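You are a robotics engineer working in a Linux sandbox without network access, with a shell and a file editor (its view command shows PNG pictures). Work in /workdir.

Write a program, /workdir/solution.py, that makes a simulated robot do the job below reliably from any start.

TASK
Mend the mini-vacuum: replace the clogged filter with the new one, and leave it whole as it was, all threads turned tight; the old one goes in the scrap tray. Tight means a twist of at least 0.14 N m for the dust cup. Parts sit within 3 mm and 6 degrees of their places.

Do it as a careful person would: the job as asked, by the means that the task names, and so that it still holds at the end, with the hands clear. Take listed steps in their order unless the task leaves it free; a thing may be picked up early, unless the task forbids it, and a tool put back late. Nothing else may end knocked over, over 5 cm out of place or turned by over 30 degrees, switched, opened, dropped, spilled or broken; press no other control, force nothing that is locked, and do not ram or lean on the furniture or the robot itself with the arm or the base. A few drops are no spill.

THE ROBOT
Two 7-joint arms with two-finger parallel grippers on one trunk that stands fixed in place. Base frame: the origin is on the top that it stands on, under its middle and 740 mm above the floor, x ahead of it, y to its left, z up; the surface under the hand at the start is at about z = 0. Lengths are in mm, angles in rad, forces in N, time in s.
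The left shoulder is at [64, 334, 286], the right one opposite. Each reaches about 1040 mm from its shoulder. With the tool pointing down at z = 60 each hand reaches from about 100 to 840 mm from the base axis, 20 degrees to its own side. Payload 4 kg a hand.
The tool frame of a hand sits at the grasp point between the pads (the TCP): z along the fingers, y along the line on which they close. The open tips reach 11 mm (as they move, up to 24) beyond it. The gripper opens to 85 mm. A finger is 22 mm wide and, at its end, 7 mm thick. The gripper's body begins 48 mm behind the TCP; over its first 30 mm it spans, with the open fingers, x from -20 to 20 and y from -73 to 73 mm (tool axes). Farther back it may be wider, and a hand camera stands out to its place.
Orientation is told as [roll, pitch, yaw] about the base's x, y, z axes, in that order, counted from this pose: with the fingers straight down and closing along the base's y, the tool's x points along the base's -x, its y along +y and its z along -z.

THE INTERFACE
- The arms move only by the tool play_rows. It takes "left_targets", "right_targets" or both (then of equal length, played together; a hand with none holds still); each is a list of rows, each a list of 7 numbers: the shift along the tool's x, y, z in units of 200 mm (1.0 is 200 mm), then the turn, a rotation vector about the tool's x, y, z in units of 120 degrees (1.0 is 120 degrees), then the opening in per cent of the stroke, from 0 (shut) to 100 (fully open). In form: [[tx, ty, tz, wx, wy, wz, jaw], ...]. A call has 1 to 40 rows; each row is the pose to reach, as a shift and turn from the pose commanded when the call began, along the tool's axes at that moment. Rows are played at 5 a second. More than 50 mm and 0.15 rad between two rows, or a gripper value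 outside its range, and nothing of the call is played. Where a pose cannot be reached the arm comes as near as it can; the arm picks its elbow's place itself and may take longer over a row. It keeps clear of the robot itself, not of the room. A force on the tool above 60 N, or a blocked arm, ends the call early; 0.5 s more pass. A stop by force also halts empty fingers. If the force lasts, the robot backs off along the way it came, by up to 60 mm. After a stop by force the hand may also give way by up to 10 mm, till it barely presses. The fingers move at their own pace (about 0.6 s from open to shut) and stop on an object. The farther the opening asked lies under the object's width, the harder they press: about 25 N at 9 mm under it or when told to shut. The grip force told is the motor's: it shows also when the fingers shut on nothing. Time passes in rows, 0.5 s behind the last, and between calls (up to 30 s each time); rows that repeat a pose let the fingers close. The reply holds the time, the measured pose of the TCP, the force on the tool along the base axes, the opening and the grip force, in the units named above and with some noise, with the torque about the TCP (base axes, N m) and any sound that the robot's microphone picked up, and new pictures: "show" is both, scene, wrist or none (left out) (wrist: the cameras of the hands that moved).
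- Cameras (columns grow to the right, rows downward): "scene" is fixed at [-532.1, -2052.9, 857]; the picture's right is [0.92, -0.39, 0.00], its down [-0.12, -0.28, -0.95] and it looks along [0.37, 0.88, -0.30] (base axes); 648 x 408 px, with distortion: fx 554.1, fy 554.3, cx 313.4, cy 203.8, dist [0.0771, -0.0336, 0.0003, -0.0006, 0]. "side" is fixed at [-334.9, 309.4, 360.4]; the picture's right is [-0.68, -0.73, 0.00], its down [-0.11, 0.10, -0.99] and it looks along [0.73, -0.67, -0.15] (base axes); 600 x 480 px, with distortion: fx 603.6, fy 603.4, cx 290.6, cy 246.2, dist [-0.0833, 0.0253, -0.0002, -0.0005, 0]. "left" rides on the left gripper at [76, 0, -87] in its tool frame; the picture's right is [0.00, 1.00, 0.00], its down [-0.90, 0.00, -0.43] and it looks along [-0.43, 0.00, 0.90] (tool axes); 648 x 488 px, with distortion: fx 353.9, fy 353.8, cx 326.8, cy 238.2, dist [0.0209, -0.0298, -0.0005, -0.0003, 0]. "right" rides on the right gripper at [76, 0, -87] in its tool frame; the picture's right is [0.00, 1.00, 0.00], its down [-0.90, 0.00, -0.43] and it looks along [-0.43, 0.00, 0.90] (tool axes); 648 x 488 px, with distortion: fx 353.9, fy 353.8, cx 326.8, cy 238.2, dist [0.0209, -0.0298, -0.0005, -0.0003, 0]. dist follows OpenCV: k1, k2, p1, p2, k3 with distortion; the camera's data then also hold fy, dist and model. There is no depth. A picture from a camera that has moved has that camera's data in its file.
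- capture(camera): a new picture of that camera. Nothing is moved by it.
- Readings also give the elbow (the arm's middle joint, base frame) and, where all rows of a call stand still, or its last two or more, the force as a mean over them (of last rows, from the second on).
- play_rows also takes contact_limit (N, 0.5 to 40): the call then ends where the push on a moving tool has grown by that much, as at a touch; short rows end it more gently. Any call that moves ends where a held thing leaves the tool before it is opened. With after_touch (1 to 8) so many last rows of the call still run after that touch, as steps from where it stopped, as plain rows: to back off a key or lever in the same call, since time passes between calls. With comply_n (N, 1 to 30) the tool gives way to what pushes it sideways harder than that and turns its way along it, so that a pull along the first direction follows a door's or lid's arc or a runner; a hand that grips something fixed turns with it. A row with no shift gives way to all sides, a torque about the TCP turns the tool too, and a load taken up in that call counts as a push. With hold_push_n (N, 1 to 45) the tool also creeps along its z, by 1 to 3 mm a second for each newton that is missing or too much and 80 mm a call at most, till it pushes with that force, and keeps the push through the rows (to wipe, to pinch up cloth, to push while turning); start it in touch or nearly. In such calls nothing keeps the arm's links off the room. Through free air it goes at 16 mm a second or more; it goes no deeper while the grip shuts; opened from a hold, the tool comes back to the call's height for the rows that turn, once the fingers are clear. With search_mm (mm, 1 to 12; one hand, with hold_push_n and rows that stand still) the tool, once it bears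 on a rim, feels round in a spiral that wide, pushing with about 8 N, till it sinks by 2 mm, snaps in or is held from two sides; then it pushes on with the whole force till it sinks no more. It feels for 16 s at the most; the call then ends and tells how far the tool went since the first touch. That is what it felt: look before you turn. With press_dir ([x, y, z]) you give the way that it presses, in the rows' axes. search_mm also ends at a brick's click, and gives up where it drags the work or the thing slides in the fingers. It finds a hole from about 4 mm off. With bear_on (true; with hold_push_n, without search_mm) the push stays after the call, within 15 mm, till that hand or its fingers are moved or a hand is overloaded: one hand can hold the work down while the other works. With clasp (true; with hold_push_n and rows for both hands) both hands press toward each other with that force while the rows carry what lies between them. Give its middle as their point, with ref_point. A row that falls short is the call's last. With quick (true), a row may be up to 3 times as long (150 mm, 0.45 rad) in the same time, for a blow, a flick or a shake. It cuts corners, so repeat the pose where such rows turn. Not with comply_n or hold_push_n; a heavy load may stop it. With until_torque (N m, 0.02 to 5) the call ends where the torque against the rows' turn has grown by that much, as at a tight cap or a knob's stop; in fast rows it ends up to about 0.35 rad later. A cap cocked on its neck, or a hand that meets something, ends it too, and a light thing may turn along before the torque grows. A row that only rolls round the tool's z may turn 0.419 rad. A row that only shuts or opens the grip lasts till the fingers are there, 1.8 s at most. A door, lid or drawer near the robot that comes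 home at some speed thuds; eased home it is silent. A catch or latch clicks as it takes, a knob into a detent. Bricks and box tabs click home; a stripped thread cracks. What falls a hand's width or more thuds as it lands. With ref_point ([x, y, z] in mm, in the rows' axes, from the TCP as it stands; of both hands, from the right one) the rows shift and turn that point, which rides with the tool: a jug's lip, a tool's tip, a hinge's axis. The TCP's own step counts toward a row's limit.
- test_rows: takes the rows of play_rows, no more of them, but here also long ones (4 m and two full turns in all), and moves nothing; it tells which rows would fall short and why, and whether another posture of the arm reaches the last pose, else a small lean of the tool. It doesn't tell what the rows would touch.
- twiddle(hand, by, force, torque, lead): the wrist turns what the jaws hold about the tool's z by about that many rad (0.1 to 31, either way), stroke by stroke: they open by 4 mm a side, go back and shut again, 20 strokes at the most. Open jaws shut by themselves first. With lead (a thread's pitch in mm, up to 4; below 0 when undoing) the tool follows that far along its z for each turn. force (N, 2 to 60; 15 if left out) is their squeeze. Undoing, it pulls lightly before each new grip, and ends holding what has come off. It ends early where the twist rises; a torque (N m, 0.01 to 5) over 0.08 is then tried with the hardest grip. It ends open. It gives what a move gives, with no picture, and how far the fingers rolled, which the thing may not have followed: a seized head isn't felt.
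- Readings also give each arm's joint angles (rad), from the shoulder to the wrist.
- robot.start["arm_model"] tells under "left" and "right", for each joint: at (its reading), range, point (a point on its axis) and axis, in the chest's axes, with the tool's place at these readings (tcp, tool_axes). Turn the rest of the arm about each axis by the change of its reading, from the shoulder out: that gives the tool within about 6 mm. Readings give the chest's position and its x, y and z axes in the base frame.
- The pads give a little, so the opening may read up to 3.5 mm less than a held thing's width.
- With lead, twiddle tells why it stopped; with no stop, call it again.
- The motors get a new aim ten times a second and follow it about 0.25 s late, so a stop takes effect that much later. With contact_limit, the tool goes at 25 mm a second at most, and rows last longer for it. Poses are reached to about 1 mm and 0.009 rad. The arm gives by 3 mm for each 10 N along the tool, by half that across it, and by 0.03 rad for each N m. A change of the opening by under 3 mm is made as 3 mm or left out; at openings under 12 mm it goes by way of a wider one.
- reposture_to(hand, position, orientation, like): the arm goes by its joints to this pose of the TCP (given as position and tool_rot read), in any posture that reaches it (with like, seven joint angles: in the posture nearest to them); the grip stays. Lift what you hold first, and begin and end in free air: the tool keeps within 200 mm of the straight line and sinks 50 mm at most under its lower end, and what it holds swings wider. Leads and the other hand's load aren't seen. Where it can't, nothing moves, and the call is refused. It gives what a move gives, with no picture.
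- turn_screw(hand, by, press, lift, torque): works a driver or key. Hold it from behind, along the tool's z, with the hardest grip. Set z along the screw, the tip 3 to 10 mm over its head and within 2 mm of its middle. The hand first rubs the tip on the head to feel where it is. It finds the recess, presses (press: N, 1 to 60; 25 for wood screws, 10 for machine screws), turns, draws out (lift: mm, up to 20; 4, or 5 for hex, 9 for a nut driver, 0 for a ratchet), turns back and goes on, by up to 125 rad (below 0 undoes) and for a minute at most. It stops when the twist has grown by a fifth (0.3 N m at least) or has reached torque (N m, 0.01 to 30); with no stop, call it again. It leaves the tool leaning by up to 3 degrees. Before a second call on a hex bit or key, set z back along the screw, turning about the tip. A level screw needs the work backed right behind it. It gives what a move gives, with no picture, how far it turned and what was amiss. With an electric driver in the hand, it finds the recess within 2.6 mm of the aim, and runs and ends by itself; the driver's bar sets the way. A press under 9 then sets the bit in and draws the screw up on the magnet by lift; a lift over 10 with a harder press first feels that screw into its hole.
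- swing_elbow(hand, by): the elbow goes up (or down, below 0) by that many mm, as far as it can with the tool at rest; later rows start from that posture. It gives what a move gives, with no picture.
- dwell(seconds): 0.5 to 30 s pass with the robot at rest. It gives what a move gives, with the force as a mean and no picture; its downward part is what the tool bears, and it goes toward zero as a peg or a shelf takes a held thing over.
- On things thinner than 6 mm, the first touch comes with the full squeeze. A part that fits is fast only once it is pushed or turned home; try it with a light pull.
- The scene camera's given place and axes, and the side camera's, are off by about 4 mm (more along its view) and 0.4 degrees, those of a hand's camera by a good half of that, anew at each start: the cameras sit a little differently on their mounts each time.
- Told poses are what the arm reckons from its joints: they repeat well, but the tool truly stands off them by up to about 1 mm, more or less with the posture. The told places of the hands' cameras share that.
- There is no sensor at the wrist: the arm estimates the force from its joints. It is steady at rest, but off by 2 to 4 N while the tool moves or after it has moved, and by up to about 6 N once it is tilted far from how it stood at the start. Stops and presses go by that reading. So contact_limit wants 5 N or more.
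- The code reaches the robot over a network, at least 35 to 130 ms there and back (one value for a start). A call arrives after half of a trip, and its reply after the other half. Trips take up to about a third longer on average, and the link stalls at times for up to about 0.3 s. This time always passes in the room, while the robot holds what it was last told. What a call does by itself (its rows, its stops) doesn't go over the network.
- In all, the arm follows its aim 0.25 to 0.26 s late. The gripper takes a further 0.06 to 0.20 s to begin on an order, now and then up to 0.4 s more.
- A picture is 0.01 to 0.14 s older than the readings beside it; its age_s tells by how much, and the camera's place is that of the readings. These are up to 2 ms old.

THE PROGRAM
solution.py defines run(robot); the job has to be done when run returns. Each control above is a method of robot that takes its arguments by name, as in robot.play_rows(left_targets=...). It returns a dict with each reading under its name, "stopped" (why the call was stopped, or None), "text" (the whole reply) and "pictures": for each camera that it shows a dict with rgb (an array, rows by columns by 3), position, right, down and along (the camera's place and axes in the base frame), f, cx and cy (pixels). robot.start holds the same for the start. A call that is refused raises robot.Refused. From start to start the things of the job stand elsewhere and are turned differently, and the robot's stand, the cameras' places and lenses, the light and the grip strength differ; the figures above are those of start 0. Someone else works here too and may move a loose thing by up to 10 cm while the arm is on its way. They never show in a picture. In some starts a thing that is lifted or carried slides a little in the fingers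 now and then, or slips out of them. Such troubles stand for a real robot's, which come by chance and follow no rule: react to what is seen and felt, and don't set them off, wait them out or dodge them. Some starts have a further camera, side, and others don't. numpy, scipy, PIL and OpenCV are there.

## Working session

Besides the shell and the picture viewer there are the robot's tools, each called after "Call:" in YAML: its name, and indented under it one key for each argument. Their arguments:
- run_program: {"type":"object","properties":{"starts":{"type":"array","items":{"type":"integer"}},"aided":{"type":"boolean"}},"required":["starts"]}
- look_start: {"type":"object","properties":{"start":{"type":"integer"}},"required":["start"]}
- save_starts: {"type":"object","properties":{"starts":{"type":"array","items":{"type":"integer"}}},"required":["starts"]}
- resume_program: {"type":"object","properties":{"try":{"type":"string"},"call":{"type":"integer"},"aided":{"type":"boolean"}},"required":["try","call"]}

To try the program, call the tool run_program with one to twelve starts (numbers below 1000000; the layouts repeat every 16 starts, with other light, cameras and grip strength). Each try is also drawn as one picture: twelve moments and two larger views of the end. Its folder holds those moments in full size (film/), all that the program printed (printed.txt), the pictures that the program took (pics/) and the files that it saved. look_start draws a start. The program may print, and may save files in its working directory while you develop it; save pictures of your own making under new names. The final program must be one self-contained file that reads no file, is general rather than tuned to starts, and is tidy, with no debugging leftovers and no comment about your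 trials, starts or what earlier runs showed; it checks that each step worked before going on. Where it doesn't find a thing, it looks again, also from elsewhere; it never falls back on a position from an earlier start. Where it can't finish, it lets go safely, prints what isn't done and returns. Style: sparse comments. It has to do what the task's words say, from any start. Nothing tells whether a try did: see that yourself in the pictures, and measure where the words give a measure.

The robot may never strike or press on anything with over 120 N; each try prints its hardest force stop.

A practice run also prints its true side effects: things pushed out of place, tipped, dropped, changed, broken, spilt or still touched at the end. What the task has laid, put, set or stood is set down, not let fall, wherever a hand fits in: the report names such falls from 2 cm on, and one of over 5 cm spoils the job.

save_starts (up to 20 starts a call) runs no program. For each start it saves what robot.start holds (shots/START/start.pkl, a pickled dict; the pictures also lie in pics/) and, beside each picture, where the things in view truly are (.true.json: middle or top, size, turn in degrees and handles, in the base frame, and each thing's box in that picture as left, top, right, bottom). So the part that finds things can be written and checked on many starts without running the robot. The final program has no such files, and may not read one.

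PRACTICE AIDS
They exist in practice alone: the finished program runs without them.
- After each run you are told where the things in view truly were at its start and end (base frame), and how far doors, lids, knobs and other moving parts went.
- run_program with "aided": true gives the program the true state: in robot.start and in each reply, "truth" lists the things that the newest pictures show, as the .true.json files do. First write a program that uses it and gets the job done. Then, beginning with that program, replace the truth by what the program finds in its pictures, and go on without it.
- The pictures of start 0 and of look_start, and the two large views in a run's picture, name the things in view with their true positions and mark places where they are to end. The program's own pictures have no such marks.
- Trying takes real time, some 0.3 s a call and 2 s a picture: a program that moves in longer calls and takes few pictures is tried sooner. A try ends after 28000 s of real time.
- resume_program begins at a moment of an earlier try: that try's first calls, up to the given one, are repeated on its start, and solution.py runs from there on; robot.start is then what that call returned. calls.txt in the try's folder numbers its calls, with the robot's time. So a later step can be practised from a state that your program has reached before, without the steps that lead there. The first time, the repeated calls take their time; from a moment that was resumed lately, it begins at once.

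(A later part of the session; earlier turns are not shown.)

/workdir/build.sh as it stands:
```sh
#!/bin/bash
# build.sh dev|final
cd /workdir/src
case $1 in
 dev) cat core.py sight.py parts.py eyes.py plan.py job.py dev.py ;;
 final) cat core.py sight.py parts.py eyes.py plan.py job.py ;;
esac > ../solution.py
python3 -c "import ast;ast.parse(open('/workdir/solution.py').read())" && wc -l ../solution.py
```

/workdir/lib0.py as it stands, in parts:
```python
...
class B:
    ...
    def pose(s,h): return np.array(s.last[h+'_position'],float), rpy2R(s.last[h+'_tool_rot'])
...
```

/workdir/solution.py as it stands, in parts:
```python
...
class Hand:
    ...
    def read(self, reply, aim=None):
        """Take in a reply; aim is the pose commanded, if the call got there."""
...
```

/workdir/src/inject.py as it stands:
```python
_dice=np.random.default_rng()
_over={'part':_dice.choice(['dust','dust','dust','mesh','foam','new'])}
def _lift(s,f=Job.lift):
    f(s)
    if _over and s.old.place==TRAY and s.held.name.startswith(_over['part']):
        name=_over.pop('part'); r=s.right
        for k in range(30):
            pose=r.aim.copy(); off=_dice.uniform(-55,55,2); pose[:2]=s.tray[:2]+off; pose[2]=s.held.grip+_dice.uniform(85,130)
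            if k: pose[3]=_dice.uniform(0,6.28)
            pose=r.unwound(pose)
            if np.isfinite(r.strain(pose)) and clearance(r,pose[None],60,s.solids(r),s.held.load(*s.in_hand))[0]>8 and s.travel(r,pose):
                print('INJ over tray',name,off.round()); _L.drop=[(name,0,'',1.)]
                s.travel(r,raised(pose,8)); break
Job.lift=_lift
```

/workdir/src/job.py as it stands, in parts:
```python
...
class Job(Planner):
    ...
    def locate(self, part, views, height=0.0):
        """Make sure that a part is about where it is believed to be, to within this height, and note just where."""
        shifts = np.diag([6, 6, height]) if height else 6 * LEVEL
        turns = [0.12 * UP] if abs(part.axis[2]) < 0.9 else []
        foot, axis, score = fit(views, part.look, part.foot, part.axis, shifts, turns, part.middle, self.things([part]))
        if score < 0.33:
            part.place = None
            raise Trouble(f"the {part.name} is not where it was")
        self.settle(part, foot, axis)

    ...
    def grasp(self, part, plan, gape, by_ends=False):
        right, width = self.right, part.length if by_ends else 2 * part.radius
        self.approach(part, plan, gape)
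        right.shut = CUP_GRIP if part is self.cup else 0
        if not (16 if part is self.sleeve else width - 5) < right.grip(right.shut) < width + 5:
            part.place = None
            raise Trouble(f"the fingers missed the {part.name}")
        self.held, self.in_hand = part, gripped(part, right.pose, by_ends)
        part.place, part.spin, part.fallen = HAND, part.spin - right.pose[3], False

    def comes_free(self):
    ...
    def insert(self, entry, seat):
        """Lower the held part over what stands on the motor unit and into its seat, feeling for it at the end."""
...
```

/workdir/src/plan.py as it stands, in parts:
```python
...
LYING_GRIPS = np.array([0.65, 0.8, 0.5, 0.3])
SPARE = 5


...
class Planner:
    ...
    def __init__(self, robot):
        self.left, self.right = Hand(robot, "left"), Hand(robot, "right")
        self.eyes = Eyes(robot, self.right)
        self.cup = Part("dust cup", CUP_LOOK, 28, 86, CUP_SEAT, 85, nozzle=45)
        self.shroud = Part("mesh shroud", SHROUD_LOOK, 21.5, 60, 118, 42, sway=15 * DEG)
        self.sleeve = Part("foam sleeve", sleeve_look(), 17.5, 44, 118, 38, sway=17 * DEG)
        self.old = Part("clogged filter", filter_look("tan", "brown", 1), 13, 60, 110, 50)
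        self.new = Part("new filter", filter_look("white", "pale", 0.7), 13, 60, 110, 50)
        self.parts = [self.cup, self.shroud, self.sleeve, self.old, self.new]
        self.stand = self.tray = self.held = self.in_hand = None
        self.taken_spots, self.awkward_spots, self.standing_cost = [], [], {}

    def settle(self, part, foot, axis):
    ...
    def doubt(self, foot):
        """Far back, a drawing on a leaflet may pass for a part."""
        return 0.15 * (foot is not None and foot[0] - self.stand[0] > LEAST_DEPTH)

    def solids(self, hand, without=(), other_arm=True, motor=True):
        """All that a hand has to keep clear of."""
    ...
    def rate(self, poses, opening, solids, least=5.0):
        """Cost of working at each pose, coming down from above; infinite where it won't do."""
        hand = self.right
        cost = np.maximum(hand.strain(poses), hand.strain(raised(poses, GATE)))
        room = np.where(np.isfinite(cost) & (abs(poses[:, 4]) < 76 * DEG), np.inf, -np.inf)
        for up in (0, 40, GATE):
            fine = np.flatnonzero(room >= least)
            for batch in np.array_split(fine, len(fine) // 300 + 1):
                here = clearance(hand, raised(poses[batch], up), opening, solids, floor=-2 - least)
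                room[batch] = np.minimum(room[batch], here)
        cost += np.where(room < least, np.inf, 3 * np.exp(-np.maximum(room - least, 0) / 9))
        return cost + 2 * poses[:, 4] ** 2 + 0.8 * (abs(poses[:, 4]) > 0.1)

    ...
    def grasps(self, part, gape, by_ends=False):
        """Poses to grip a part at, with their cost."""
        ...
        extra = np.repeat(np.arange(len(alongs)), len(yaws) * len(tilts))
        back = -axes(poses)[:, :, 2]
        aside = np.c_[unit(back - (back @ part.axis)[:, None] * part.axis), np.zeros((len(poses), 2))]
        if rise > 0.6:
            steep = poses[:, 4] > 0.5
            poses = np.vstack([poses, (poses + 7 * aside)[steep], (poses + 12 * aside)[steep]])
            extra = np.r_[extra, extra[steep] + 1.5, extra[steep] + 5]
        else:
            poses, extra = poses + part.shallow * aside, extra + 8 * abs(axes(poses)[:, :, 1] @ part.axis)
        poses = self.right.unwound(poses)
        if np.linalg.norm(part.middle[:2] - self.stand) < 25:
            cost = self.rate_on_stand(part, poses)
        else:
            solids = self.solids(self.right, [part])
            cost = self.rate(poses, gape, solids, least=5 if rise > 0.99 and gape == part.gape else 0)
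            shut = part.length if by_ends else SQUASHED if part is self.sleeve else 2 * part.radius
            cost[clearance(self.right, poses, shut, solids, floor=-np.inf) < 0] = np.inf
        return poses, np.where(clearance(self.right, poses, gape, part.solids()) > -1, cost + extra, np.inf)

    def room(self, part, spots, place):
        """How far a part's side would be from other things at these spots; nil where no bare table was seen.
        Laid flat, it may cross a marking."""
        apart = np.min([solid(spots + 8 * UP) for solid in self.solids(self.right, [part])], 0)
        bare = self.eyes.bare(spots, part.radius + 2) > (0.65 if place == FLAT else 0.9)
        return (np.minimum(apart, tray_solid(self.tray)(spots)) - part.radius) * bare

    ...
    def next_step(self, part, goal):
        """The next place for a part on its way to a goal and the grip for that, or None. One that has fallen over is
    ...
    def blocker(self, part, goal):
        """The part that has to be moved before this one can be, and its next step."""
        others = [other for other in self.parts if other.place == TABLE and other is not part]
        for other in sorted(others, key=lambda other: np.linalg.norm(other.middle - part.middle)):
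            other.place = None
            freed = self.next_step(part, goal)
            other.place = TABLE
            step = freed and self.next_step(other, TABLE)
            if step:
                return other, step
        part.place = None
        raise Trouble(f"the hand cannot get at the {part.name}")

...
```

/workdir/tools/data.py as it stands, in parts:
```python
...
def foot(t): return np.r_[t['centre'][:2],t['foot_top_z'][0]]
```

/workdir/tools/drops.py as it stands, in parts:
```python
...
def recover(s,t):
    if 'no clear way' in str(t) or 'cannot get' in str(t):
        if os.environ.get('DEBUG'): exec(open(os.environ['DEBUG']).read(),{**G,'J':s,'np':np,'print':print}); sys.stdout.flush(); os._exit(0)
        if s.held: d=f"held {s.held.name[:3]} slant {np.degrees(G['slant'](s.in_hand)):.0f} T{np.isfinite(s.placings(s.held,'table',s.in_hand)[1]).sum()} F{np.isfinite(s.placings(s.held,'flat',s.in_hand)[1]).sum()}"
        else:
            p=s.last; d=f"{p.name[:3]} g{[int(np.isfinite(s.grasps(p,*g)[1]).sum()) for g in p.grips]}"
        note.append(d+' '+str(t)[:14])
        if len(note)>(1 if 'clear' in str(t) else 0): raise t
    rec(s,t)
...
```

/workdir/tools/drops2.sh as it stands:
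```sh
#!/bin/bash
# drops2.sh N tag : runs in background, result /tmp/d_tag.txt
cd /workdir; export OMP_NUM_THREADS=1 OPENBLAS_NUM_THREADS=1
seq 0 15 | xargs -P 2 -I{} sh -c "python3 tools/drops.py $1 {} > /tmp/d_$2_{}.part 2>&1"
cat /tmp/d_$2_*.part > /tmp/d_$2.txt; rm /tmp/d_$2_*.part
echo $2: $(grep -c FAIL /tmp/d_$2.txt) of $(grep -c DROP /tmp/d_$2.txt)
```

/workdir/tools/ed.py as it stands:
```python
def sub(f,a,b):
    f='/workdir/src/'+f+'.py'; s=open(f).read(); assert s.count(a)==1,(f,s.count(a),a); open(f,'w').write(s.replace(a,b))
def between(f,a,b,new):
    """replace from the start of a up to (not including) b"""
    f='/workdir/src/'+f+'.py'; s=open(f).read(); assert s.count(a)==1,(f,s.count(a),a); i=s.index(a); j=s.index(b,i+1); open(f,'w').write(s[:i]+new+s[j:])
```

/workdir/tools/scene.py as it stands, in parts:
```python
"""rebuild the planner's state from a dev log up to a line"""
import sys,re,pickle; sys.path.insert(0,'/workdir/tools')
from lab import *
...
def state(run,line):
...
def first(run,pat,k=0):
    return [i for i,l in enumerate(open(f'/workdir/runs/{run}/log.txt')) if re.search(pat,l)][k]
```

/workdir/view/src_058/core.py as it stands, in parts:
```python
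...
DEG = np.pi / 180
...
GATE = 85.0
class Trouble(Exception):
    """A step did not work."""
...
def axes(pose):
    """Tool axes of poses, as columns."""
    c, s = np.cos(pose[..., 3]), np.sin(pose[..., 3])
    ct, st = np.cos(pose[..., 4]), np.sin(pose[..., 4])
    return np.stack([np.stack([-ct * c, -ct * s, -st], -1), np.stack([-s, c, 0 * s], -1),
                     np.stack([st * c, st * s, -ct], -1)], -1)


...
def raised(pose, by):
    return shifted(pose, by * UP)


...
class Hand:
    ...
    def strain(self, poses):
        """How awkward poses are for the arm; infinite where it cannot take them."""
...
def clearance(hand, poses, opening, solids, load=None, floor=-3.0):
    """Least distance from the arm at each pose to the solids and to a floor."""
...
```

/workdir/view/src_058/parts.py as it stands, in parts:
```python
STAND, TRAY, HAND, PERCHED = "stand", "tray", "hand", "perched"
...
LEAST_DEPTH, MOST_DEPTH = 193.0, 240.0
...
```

View /workdir/view/a.png

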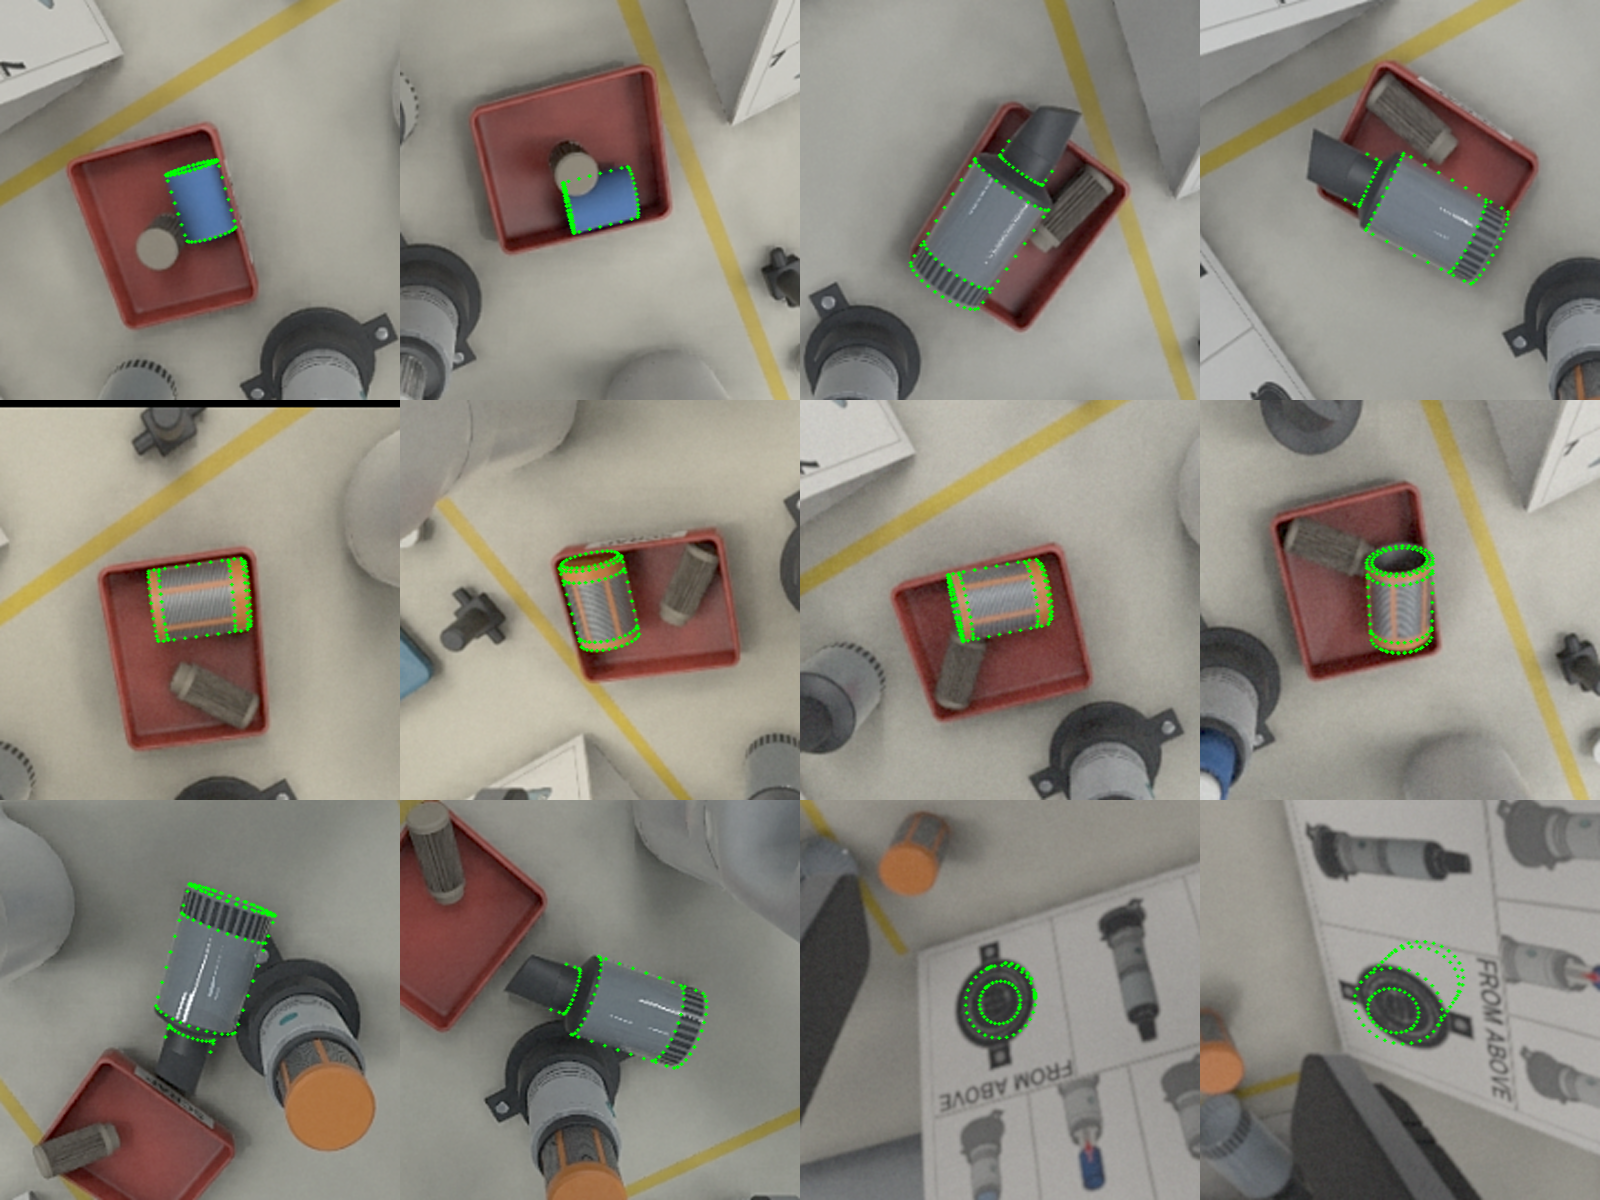

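```bash
cd /workdir; cat > /tmp/e3.py <<'E'
import sys; sys.path.insert(0,'/workdir/tools')
from ed import *
sub('plan','''        return 0.15 * (foot is not None and foot[0] - self.stand[0] > LEAST_DEPTH)
''','''        back = 0 if foot is None else foot[0] - self.stand[0]
        return 0.15 * (back > LEAST_DEPTH) + 0.3 * (back > MOST_DEPTH)
''')
sub('plan','''            poses, extra = poses + part.shallow * aside, extra + 8 * abs(axes(poses)[:, :, 1] @ part.axis)
''','''            extra = extra + 8 * abs(axes(poses)[:, :, 1] @ part.axis)
            depths = [part.shallow] + [OVER_RIM] * (part.place == TRAY)
            poses = np.vstack([poses + depth * aside for depth in depths])
            extra = np.concatenate([extra + 1.5 * (depth - part.shallow) for depth in depths])
''')
sub('plan','''SPARE = 5
''','''OVER_RIM = 17.0
SPARE = 5
''')
sub('plan','''        others = [other for other in self.parts if other.place == TABLE and other is not part]
        for other in sorted(others, key=lambda other: np.linalg.norm(other.middle - part.middle)):
            other.place = None
            freed = self.next_step(part, goal)
            other.place = TABLE
''','''        others = [other for other in self.parts if other.place in (TABLE, TRAY) and other is not part]
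        for other in sorted(others, key=lambda other: np.linalg.norm(other.middle - part.middle)):
            place, other.place = other.place, None
            freed = self.next_step(part, goal)
            other.place = place
''')
E
python3 /tmp/e3.py
cat > /tmp/t60.py <<'E'
import sys; sys.path.insert(0,'/workdir/tools')
from scene import *
for s,name in ((0,'sleeve'),(3,'cup'),(4,'shroud'),(14,'shroud'),(8,'cup')):
    run=f'060_start{s}'
    J,S,V,pic=state(run,first(run,'cannot get at'))
    p=getattr(J,name); t0=time.time()
    st=J.next_step(p,STAND)
    print(s,name,st,[int(np.isfinite(J.grasps(p,*g)[1]).sum()) for g in p.grips],end=' ')
    if st is None:
        try: o,st=J.blocker(p,STAND); print('blocker',o.name,st,end=' ')
        except Trouble as e: print(e,end=' '); p.place=TRAY if s!=8 else TABLE
    print('%.0fs'%(time.time()-t0))
    for gape,be in p.grips:
        poses,cost=J.grasps(p,gape,be); f=np.isfinite(np.maximum(J.right.strain(poses),J.right.strain(raised(poses,GATE))))
        sol=J.solids(J.right,[p]); shut=p.length if be else 20 if p is J.sleeve else 2*p.radius
        cl=np.array([np.min([clearance(J.right,poses[f],o,[q],floor=-99) for o in (gape,shut)],0) for q in sol])
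        i=np.argmax(cl.min(0)); print('    ',gape,be,f.sum(),poses[f][i][:3].round(),(poses[f][i][3:]/DEG).round(),'room %.1f solid %d/%d'%(cl[:,i].min(),cl[:,i].argmin(),len(sol)))
E
python3 /tmp/t60.py 2>&1 | cut -c1-200 | head -30
```

```text
0 sleeve None [0, 0, 0] blocker clogged filter ('table', 44, False) 3s
     53.0 False 91 [ 240. -364.   31.] [76. 40.] room -4.5 solid 15/21
     44.0 False 91 [ 240. -364.   31.] [76. 40.] room -5.0 solid 19/21
     56.0 True 8 [ 247. -352.   30.] [166.  20.] room -4.8 solid 19/21
3 cup ('table', 74, False) [6, 6] 0s
     74 False 175 [ 300. -342.   55.] [285. -20.] room 1.4 solid 18/20
     65 False 175 [ 300. -342.   55.] [285. -20.] room 1.4 solid 18/20
4 shroud None [0, 0, 0] the hand cannot get at the mesh shroud 1s
     61.0 False 81 [ 201. -363.   41.] [138.  50.] room -5.7 solid 15/21
     52.0 False 81 [ 201. -363.   41.] [138.  50.] room -5.7 solid 15/21
     72.0 True 6 [ 206. -353.   32.] [246.  40.] room -24.7 solid 14/21
14 shroud ('flat', 61.0, False) [1, 1] 1s
     61.0 False 32 [ 242. -349.   54.] [160.  20.] room 0.1 solid 15/21
     52.0 False 32 [ 242. -349.   54.] [160.  20.] room 0.1 solid 15/21
8 cup None [0, 0] the hand cannot get at the dust cup 0s
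     74 False 30 [ 151. -218.   36.] [312.  40.] room -4.8 solid 5/20
     65 False 30 [ 151. -218.   36.] [312.  40.] room -2.9 solid 5/20
```

```bash
cd /workdir; sed -n 1,200p tools/fake.py | cut -c1-220 | head -120
```

```text
"""kinematic stand-in for logic tests: python3 tools/fake.py [layouts...] ; DROP=n env: n random drops/seed"""
import sys,pickle,json,glob,numpy as np,time,traceback,os,types
from scipy.spatial.transform import Rotation as Rot
R0=np.diag([-1.,1,-1]); UP=np.array([0,0,1.])
def src(*names): return ''.join(open(f'/workdir/src/{n}.py').read() for n in names)
m=types.ModuleType('sol'); sys.modules['sol']=m; G=m.__dict__
exec(compile(src('core','sight','parts','eyes','plan','job'),'sol','exec'),G)
def layout(i):
    T={}
    for f in glob.glob(f'/workdir/shots/{i}/pics/*.true.json'):
        for t in json.load(open(f))['things']: T[t['name']]=t
    return T['vacuum motor unit']['centre'][:2],T['new filter']['centre'][:2],T['scrap']['top'][:2]+[T['scrap']['yaw']]
DIM={'dust cup':(28,131),'mesh shroud':(21.5,60),'foam sleeve':(17.5,44),'clogged filter':(13,60),'new filter':(13,60)}
class Fake:
    class Refused(Exception): pass
    def __init__(s,i,V,F,T,drop=None,rng=None):
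        s.start=pickle.load(open(f'/workdir/shots/{i}/start.pkl','rb')); s.T=np.r_[T[:2],np.radians(T[2])]; s.V=V; s.drop=drop; s.rng=rng
        s.p={h:np.array(s.start[h+'_position']) for h in('left','right')}; s.R={h:np.eye(3)@R0 for h in s.p}; s.o={h:85. for h in s.p}
        s.things={n:[np.r_[V,110. if 'filter' in n else 118.],UP] for n in DIM}; s.things['new filter'][0]=np.r_[F,0.]
        s.held=None; s.log=[]; s.n=0; s.takes=0; s.thread=3*np.pi; s.t=0
    def reply(s,text='',stopped=None):
        r={'stopped':stopped,'text':text,'t':0}
        for h in s.p: r.update({h+'_position':list(s.p[h]),h+'_tool_rot':list(Rot.from_matrix(s.R[h]@R0).as_euler('xyz')),h+'_opening':s.o[h],h+'_elbow':[0,0,900],h+'_joint angles':[0,0,s.n%7*.15,0,0,0,0]})
        return r
    def test_rows(s,**k): return {'text':''}
    def fall(s):
        n=s.held; r,L=DIM[n]; rng=s.rng; s.held=None; s.o['right']=0
        sol=G['bench'](s.V,215)+G['trunk']()+[G['cylinder'](np.array([60,-330.,0]),50,300),G['tray_solid'](s.T,True)]+[G['cylinder'](f,DIM[k][0],DIM[k][1],a) for k,(f,a) in s.things.items() if k!=n]
        while 1:
            c=np.r_[s.p['right'][:2]+rng.normal(size=2)*float(os.environ.get('SD',60)),0]; u=rng.random(); z=4*(G['tray_solid'](s.T)(c)<0)
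            if u<.15: f,a=c+z*UP,UP
            elif u<.3 and n!='dust cup': f,a=c+(L+z)*UP,-UP
            else: a=G['level'](np.array(rng.uniform(0,7))); f=c+(r+z)*UP-a*L/2
            P=f+np.linspace(0,L,9)[:,None]*a
            if min(x(P).min() for x in sol)>r+MARGIN and c[0]>40 and c[1]>s.V[1]-260: break
        if abs(a[2])<.5 and rng.random()<.4:
            w=np.cross(a,UP)*rng.choice([-2,2]); real=sol[:3]+sol[9:]
            for _ in range(40):
                P=P+w
                if min(x(P).min() for x in real)<r+.5 or min(x(P).min() for x in sol)<r-3: break
                f=f+w; c=c+w
        s.things[n]=[f,a]; s.log.append(f"DROP({c[0]-s.V[0]:.0f},{c[1]-s.V[1]:.0f},{'T' if z else ''}{'up' if a[2]>.5 else 'inv' if a[2]<-.5 else int(np.degrees(np.arctan2(a[1],a[0])))})")
    def play_rows(s,**k):
        s.n+=1
        h='left' if 'left_targets' in k else 'right'; rows=np.array(k[h+'_targets']); p,R=s.p[h],s.R[h]; lp,lR=p,R; stop=None
        assert len(rows)<=40; s.t+=.6+len(rows)*.2
        for r in rows:
            q=p+R@r[:3]*200; Q=R@Rot.from_rotvec(r[3:6]*np.radians(120)).as_matrix()
            assert np.linalg.norm(q-lp)<50 and np.linalg.norm(Rot.from_matrix(lR.T@Q).as_rotvec())<(0.15 if abs(lR[:,2]@Q[:,2]-1)>1e-6 else .419),'row too long'
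            if h=='right' and s.held:
                f=q+Q@s.off; a=Q@s.ax; rr,L=DIM[s.held]; c=f+a*L/2; on=np.hypot(*(c[:2]-s.V))<10
                if s.held=='dust cup' and on and f[2]<126: s.thread=np.clip(s.thread+Rot.from_matrix(lR.T@Q).as_rotvec()[2],0,3*np.pi)
                seat={'dust cup':124-s.thread*2/np.pi,'mesh shroud':118,'foam sleeve':118}.get(s.held,110) if on else (4 if G['tray_solid'](s.T)(c*[1,1,0])<0 else 0)
                low=c[2]-L/2*abs(a[2])-rr*np.hypot(*a[:2])
                if low<seat-.5 and k.get('contact_limit'): q[2]+=seat-low; stop='touch'
                s.things[s.held]=[q+Q@s.off,a]
            lp,lR=q,Q
            if stop: break
        s.p[h],s.R[h]=lp,lR; j=rows[-1,6]*.85
        if h=='left': s.o[h]=max(j,55) if lp[2]<110 else j
        elif s.held:
            if j>s.o[h]+2 and j>40:
                s.note('p',lp,lR); f,a=s.things[s.held]
                if .9<a[2]<.999: s.things[s.held]=[f-DIM[s.held][0]*np.hypot(*a[:2])*UP,UP]; s.log[-1]+='~'
                s.held=None; s.o[h]=j
            elif s.drop and s.takes in s.drop and s.things[s.held][0][2]>70 and np.hypot(*(lp[:2]-s.V))>20:
                s.drop.remove(s.takes)
                if s.split(): s.fall(); stop='the held thing left the tool'
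        else:
            s.o[h]=j
            for n,(f,a) in s.things.items():
                r,L=DIM[n]; d=lp-f; t=d@a
                if j<2*r and 0<t<L and np.linalg.norm(d-t*a)<20:
                    s.held=n; s.off=lR.T@(f-lp); s.ax=lR.T@a; s.o[h]=2*r; s.takes+=1; s.note('t',lp,lR); s.align(lp,lR); break
        return s.reply(stopped=stop)
    def split(s): return True
    def align(s,p,R):
        if abs(s.ax[1])>.9: s.o['right']=DIM[s.held][1]; s.log[-1]+='E'; return
        assert abs(s.ax[1])<.4,'skew'
        t=-s.off@s.ax; c=(s.off+t*s.ax)*[1,0,1]; s.ax=G['unit'](s.ax*[1,0,1]); s.off=c-t*s.ax; s.things[s.held]=[p+R@s.off,R@s.ax]
    def note(s,k,p,R):
        yaw=np.arctan2(-R[0,1],R[1,1]); tilt=np.arctan2(R[0,2]*np.cos(yaw)+R[1,2]*np.sin(yaw),-R[2,2]); V=s.V
        s.log.append(f"{k}:{s.held.split()[0][:3]}"+(f"({p[0]-V[0]:.0f},{p[1]-V[1]:.0f})" if np.hypot(*(p[:2]-V))>10 else '')+f"{np.degrees(yaw):.0f}"+(f"/{np.degrees(tilt):.0f}" if abs(tilt)>.02 else '')+('_' if abs(s.t
    def reposture_to(s,hand,position,orientation,like): s.p[hand]=np.array(position); s.R[hand]=Rot.from_euler('xyz',orientation).as_matrix()@R0; return s.reply()
    def twiddle(s,hand,by,**k):
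        rolled=3*np.pi-s.thread; s.thread=3*np.pi; s.things['dust cup'][0][2]=118; s.held=None; s.o[hand]=70
        return {**s.reply(stopped='the twist at the wrist rose to the torque asked for'),'fingers rolled':rolled}
MARGIN=float(os.environ.get('MARGIN',10))
def stub(r):
    E=G['Eyes']; J={}
    def truth(look):
        if look is G['MOTOR_LOOK']: return np.r_[r.V,0],UP
        if isinstance(look,G['TrayLook']): return np.r_[r.T[:2],0],G['level'](r.T[2])
        for p in J['job'].parts:
            if p.look is look: return r.things[p.name]
        return r.things['foam sleeve']
    def fit(views,look,foot,up,shifts,turns=(),pivot=None,screens=()):
        f,a=truth(look)
        if look is J['job'].sleeve.look and a@up<0: f,a=f+44*a,-a
        return (f.copy(),a.copy(),.8) if np.linalg.norm(f-foot)<10 and abs(a@up)>.95 else (foot,up,.2)
    def search(views,look,feet,ups,middle=0,screens=(),free=False):
        f,a=truth(look); ups=np.broadcast_to(ups,feet.shape); c=ups@a
        ok=(np.linalg.norm(feet-f,axis=1)<12)&((abs(c) if isinstance(look,G['TrayLook']) else c)>.98)
        return (f.copy(),a.copy(),.8) if ok.any() else (None,None,0)
    G['fit'],G['search']=fit,search
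    E.shot=lambda s:types.SimpleNamespace(tcp=r.p['right'],tool=r.R['right']); E.develop=lambda s,v:v; E.calibrate=lambda s,v,p:.8; E.still_bare=lambda *a:True; E.shows=lambda *a:True
    E.bare=lambda s,f,rad:np.where((f[:,1]<r.V[1]+120-rad)&(f[:,1]>r.V[1]-205+rad),1,.75)
    return J
def go(i,V,F,T,drop=None,seed=0):
    r=Fake(i%16,np.array(V,float),np.array(F,float),np.array(T,float),drop,np.random.default_rng(seed)); t=time.time(); G['print']=lambda *a:r.log.append('['+' '.join(a)[14:]+']') if 'slipped' not in a[0] else 0; err=''
    J=stub(r); J['job']=G['Job'](r)
    try: J['job'].mend()
    except Exception as e: err='FAIL '+repr(e)+(traceback.format_exc() if not isinstance(e,G['Trouble']) else '')
    return r,err,f'{i} {V} {time.time()-t:.0f}s T{r.t:.0f} '
if __name__=='__main__':
    D=int(os.environ.get('DROP',0))
    for i in map(int,sys.argv[1:] or range(16)):
        if not D: r,err,o=go(i,*layout(i)); print(o,' '.join(r.log),err,flush=True)
        for seed in range(D):
            rng=np.random.default_rng(i*100+seed); r,err,o=go(i,*layout(i),[int(rng.integers(2,10))],i*100+seed)
```

```bash
cd /workdir; timeout 570 bash tools/drops2.sh 1 v6; grep FAIL /tmp/d_v6.txt | cut -c1-170 | head -30
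```

```text
v6: 10 of 128
11 4 0 1s foa DROP(-84,131,-164) || foa g[0, 0, 0] the hand canno FAIL Trouble('the hand cannot get at the foam sleeve')
15 3 0 7s mes DROP(140,111,inv) t:mes(144,104)126/20 p:mes(-167,88)-126/20 t:mes(-169,89)-114/20 || held mes slant -160 T0 F1 there is no cl FAIL NoWay('there is no clear
15 6 0 4s new DROP(-67,-133,inv) t:new(-53,-133)-180/20 p:new(-168,67)-108/20 t:new(-169,68)-102/20 || held new slant -160 T0 F1 there is no cl FAIL NoWay('there is no cl
2 5 0 1s clo DROP(-69,-79,-99) || clo g[0, 0, 0] the hand canno FAIL Trouble('the hand cannot get at the clogged filter')
3 5 0 1s clo DROP(-93,-198,-58) || clo g[0, 0, 0] the hand canno FAIL Trouble('the hand cannot get at the clogged filter')
4 5 0 1s clo DROP(24,-228,177) || clo g[0, 0, 0] the hand canno FAIL Trouble('the hand cannot get at the clogged filter')
4 6 0 6s new DROP(-121,116,inv) t:new(-116,129)-108/20 p:new(-168,39)-108/20 t:new(-168,39)-108/20 || held new slant -160 T0 F2 there is no cl FAIL NoWay('there is no cle
5 4 0 22s foa DROP(-79,79,-95) t:foa(-80,72)-96/20_ p:foa(-163,148)-144/20_ t:foa(-157,151)18/-30_ p:foa(-109,-179)-144/43 t:foa(-120,-187)-144/40 p:foa(-106,-173)-144/40
6 5 0 1s clo DROP(139,-230,-172) || clo g[0, 0, 0] the hand canno FAIL Trouble('the hand cannot get at the clogged filter')
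9 3 0 1s mes DROP(-61,127,11) || mes g[0, 0, 0] the hand canno FAIL Trouble('the hand cannot get at the mesh shroud')
```

```bash
cd /workdir; cp -r src view/src_060; cat > /tmp/e4.py <<'E'
import sys; sys.path.insert(0,'/workdir/tools')
from ed import *
sub('plan','''        self.taken_spots, self.awkward_spots, self.standing_cost = [], [], {}
''','''        self.taken_spots, self.awkward_spots, self.standing_cost, self.graze = [], [], {}, 0
''')
sub('plan','''        """Cost of working at each pose, coming down from above; infinite where it won't do."""
''','''        """Cost of working at each pose, coming down from above; infinite where it won't do. The least room may be
        below nil only beneath the gate, where the hand feels its way."""
''')
sub('plan','''                room[batch] = np.minimum(room[batch], here)
''','''                room[batch] = np.minimum(room[batch], here + min(least, 0) * (up == GATE))
''')
sub('plan','''least=5 if rise > 0.99 and gape == part.gape else 0)
''','''least=5 if rise > 0.99 and gape == part.gape else -self.graze)
''')
sub('plan','''floor=-np.inf) < 0] = np.inf''','''floor=-np.inf) < -self.graze] = np.inf''')
sub('plan','''        part.place = None
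        raise Trouble(f"the hand cannot get at the {part.name}")''','''        part.place, self.graze = None, min(self.graze + 3, 6)
        raise Trouble(f"the hand cannot get at the {part.name}")''')
sub('job','''        part.place, part.spin, part.fallen = HAND, part.spin - right.pose[3], False
''','''        part.place, part.spin, part.fallen, self.graze = HAND, part.spin - right.pose[3], False, 0
''')
E
python3 /tmp/e4.py; sed -i "s/if len(note)>(1 if 'clear' in str(t) else 0): raise t/if len(note)>2: raise t/" tools/drops.py
for c in "11 4" "2 5" "3 5" "4 5" "6 5" "9 3" "15 3" "5 4"; do set -- $c; timeout 100 python3 tools/drops.py 1 $1 $2 0 2>&1 | cut -c1-260 | head -2; done
sed -i 's/p=getattr(J,name); t0=time.time()/p=getattr(J,name); t0=time.time(); J.graze=int(sys.argv[1])/' /tmp/t60.py; for g in 3 6; do python3 /tmp/t60.py $g | grep -v '^    ' | cut -c1-150; done
```

```text
11 4 0 10s foa DROP(-84,131,-164) t:foa(-84,129)106/10_E p:foa(122,-16)108_ t:foa(116,-18)-162/-20_ p:foa(-165,-128)180/53~ || foa g[0, 0, 2] the hand canno 
2 5 0 3s clo DROP(-69,-79,-99) || clo g[0, 0, 0] the hand canno FAIL Trouble('the hand cannot get at the clogged filter')
3 5 0 3s clo DROP(-93,-198,-58) || clo g[0, 0, 0] the hand canno FAIL Trouble('the hand cannot get at the clogged filter')
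4 5 0 10s clo DROP(24,-228,177) t:dus(122,-128)-144 p:dus(52,82)-144 t:clo(6,-227)178/10_ p:clo(139,-101)-126/10_ t:clo(145,-93)-126/20_ p:clo(-60,-133)-174/20_ || clo g[1, 1, 1] the hand canno 
6 5 0 5s clo DROP(139,-230,-172) t:dus(136,-114)-180 p:dus(38,82)-144 t:clo(137,-221)-82/40_E p:clo(1,-157)-150_ || clo g[0, 0, 2] the hand canno 
9 3 0 11s mes DROP(-61,127,11) t:mes(-61,127)-79_E p:mes(150,96)126_ t:mes(143,91)-144/-20_ p:mes(-177,-0)-18/55~ || mes g[0, 0, 2] the hand canno 
15 3 0 28s mes DROP(140,111,inv) t:mes(144,104)126/20 p:mes(-167,88)-126/20 t:mes(-169,89)-114/20 p:mes(-38,-168)-162/20 t:mes(-38,-168)-168/50 p:mes(63,78)-18/-40_ t:mes(52,83)144/-20_ || held mes slant -160 T0 F1 there is no cl 
5 4 0 27s foa DROP(-79,79,-95) t:foa(-80,72)-96/20_ p:foa(-163,148)-144/20_ t:foa(-157,151)18/-30_ p:foa(-109,-179)-144/43 t:foa(-120,-187)-144/40 p:foa(-106,-173)-144/40 t:foa(-106,-173)-144/40 || FAIL Trouble('the new filter is not in its seat')
0 sleeve None [0, 0, 0] blocker clogged filter ('table', 44, False) 4s
3 cup ('table', 74, False) [43, 41] 2s
4 shroud None [0, 0, 0] the hand cannot get at the mesh shroud 1s
14 shroud ('flat', 61.0, False) [3, 3] 2s
8 cup ('flat', 65, False) [0, 1] 1s
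0 sleeve ('table', 53.0, False) [4, 2, 1] 0s
3 cup ('table', 74, False) [59, 56] 1s
4 shroud ('flat', 61.0, False) [3, 0, 0] 2s
14 shroud ('flat', 61.0, False) [7, 7] 3s
8 cup ('flat', 74, False) [1, 1] 2s
```

```bash
cd /workdir; awk 'length>120' src/{core,sight,parts,eyes,plan,job}.py | head -3; sed -i "s/\['dust','dust','dust','mesh','foam','new'\]/['dust','dust','mesh','mesh','foam','foam','new']/; s/uniform(-55,55,2)/uniform(-35,35,2)/" src/inject.py; ./build.sh dev; cat src/inject.py >> solution.py; python3 -c "import ast;ast.parse(open('solution.py').read())"
```

```text
1871 ../solution.py
```

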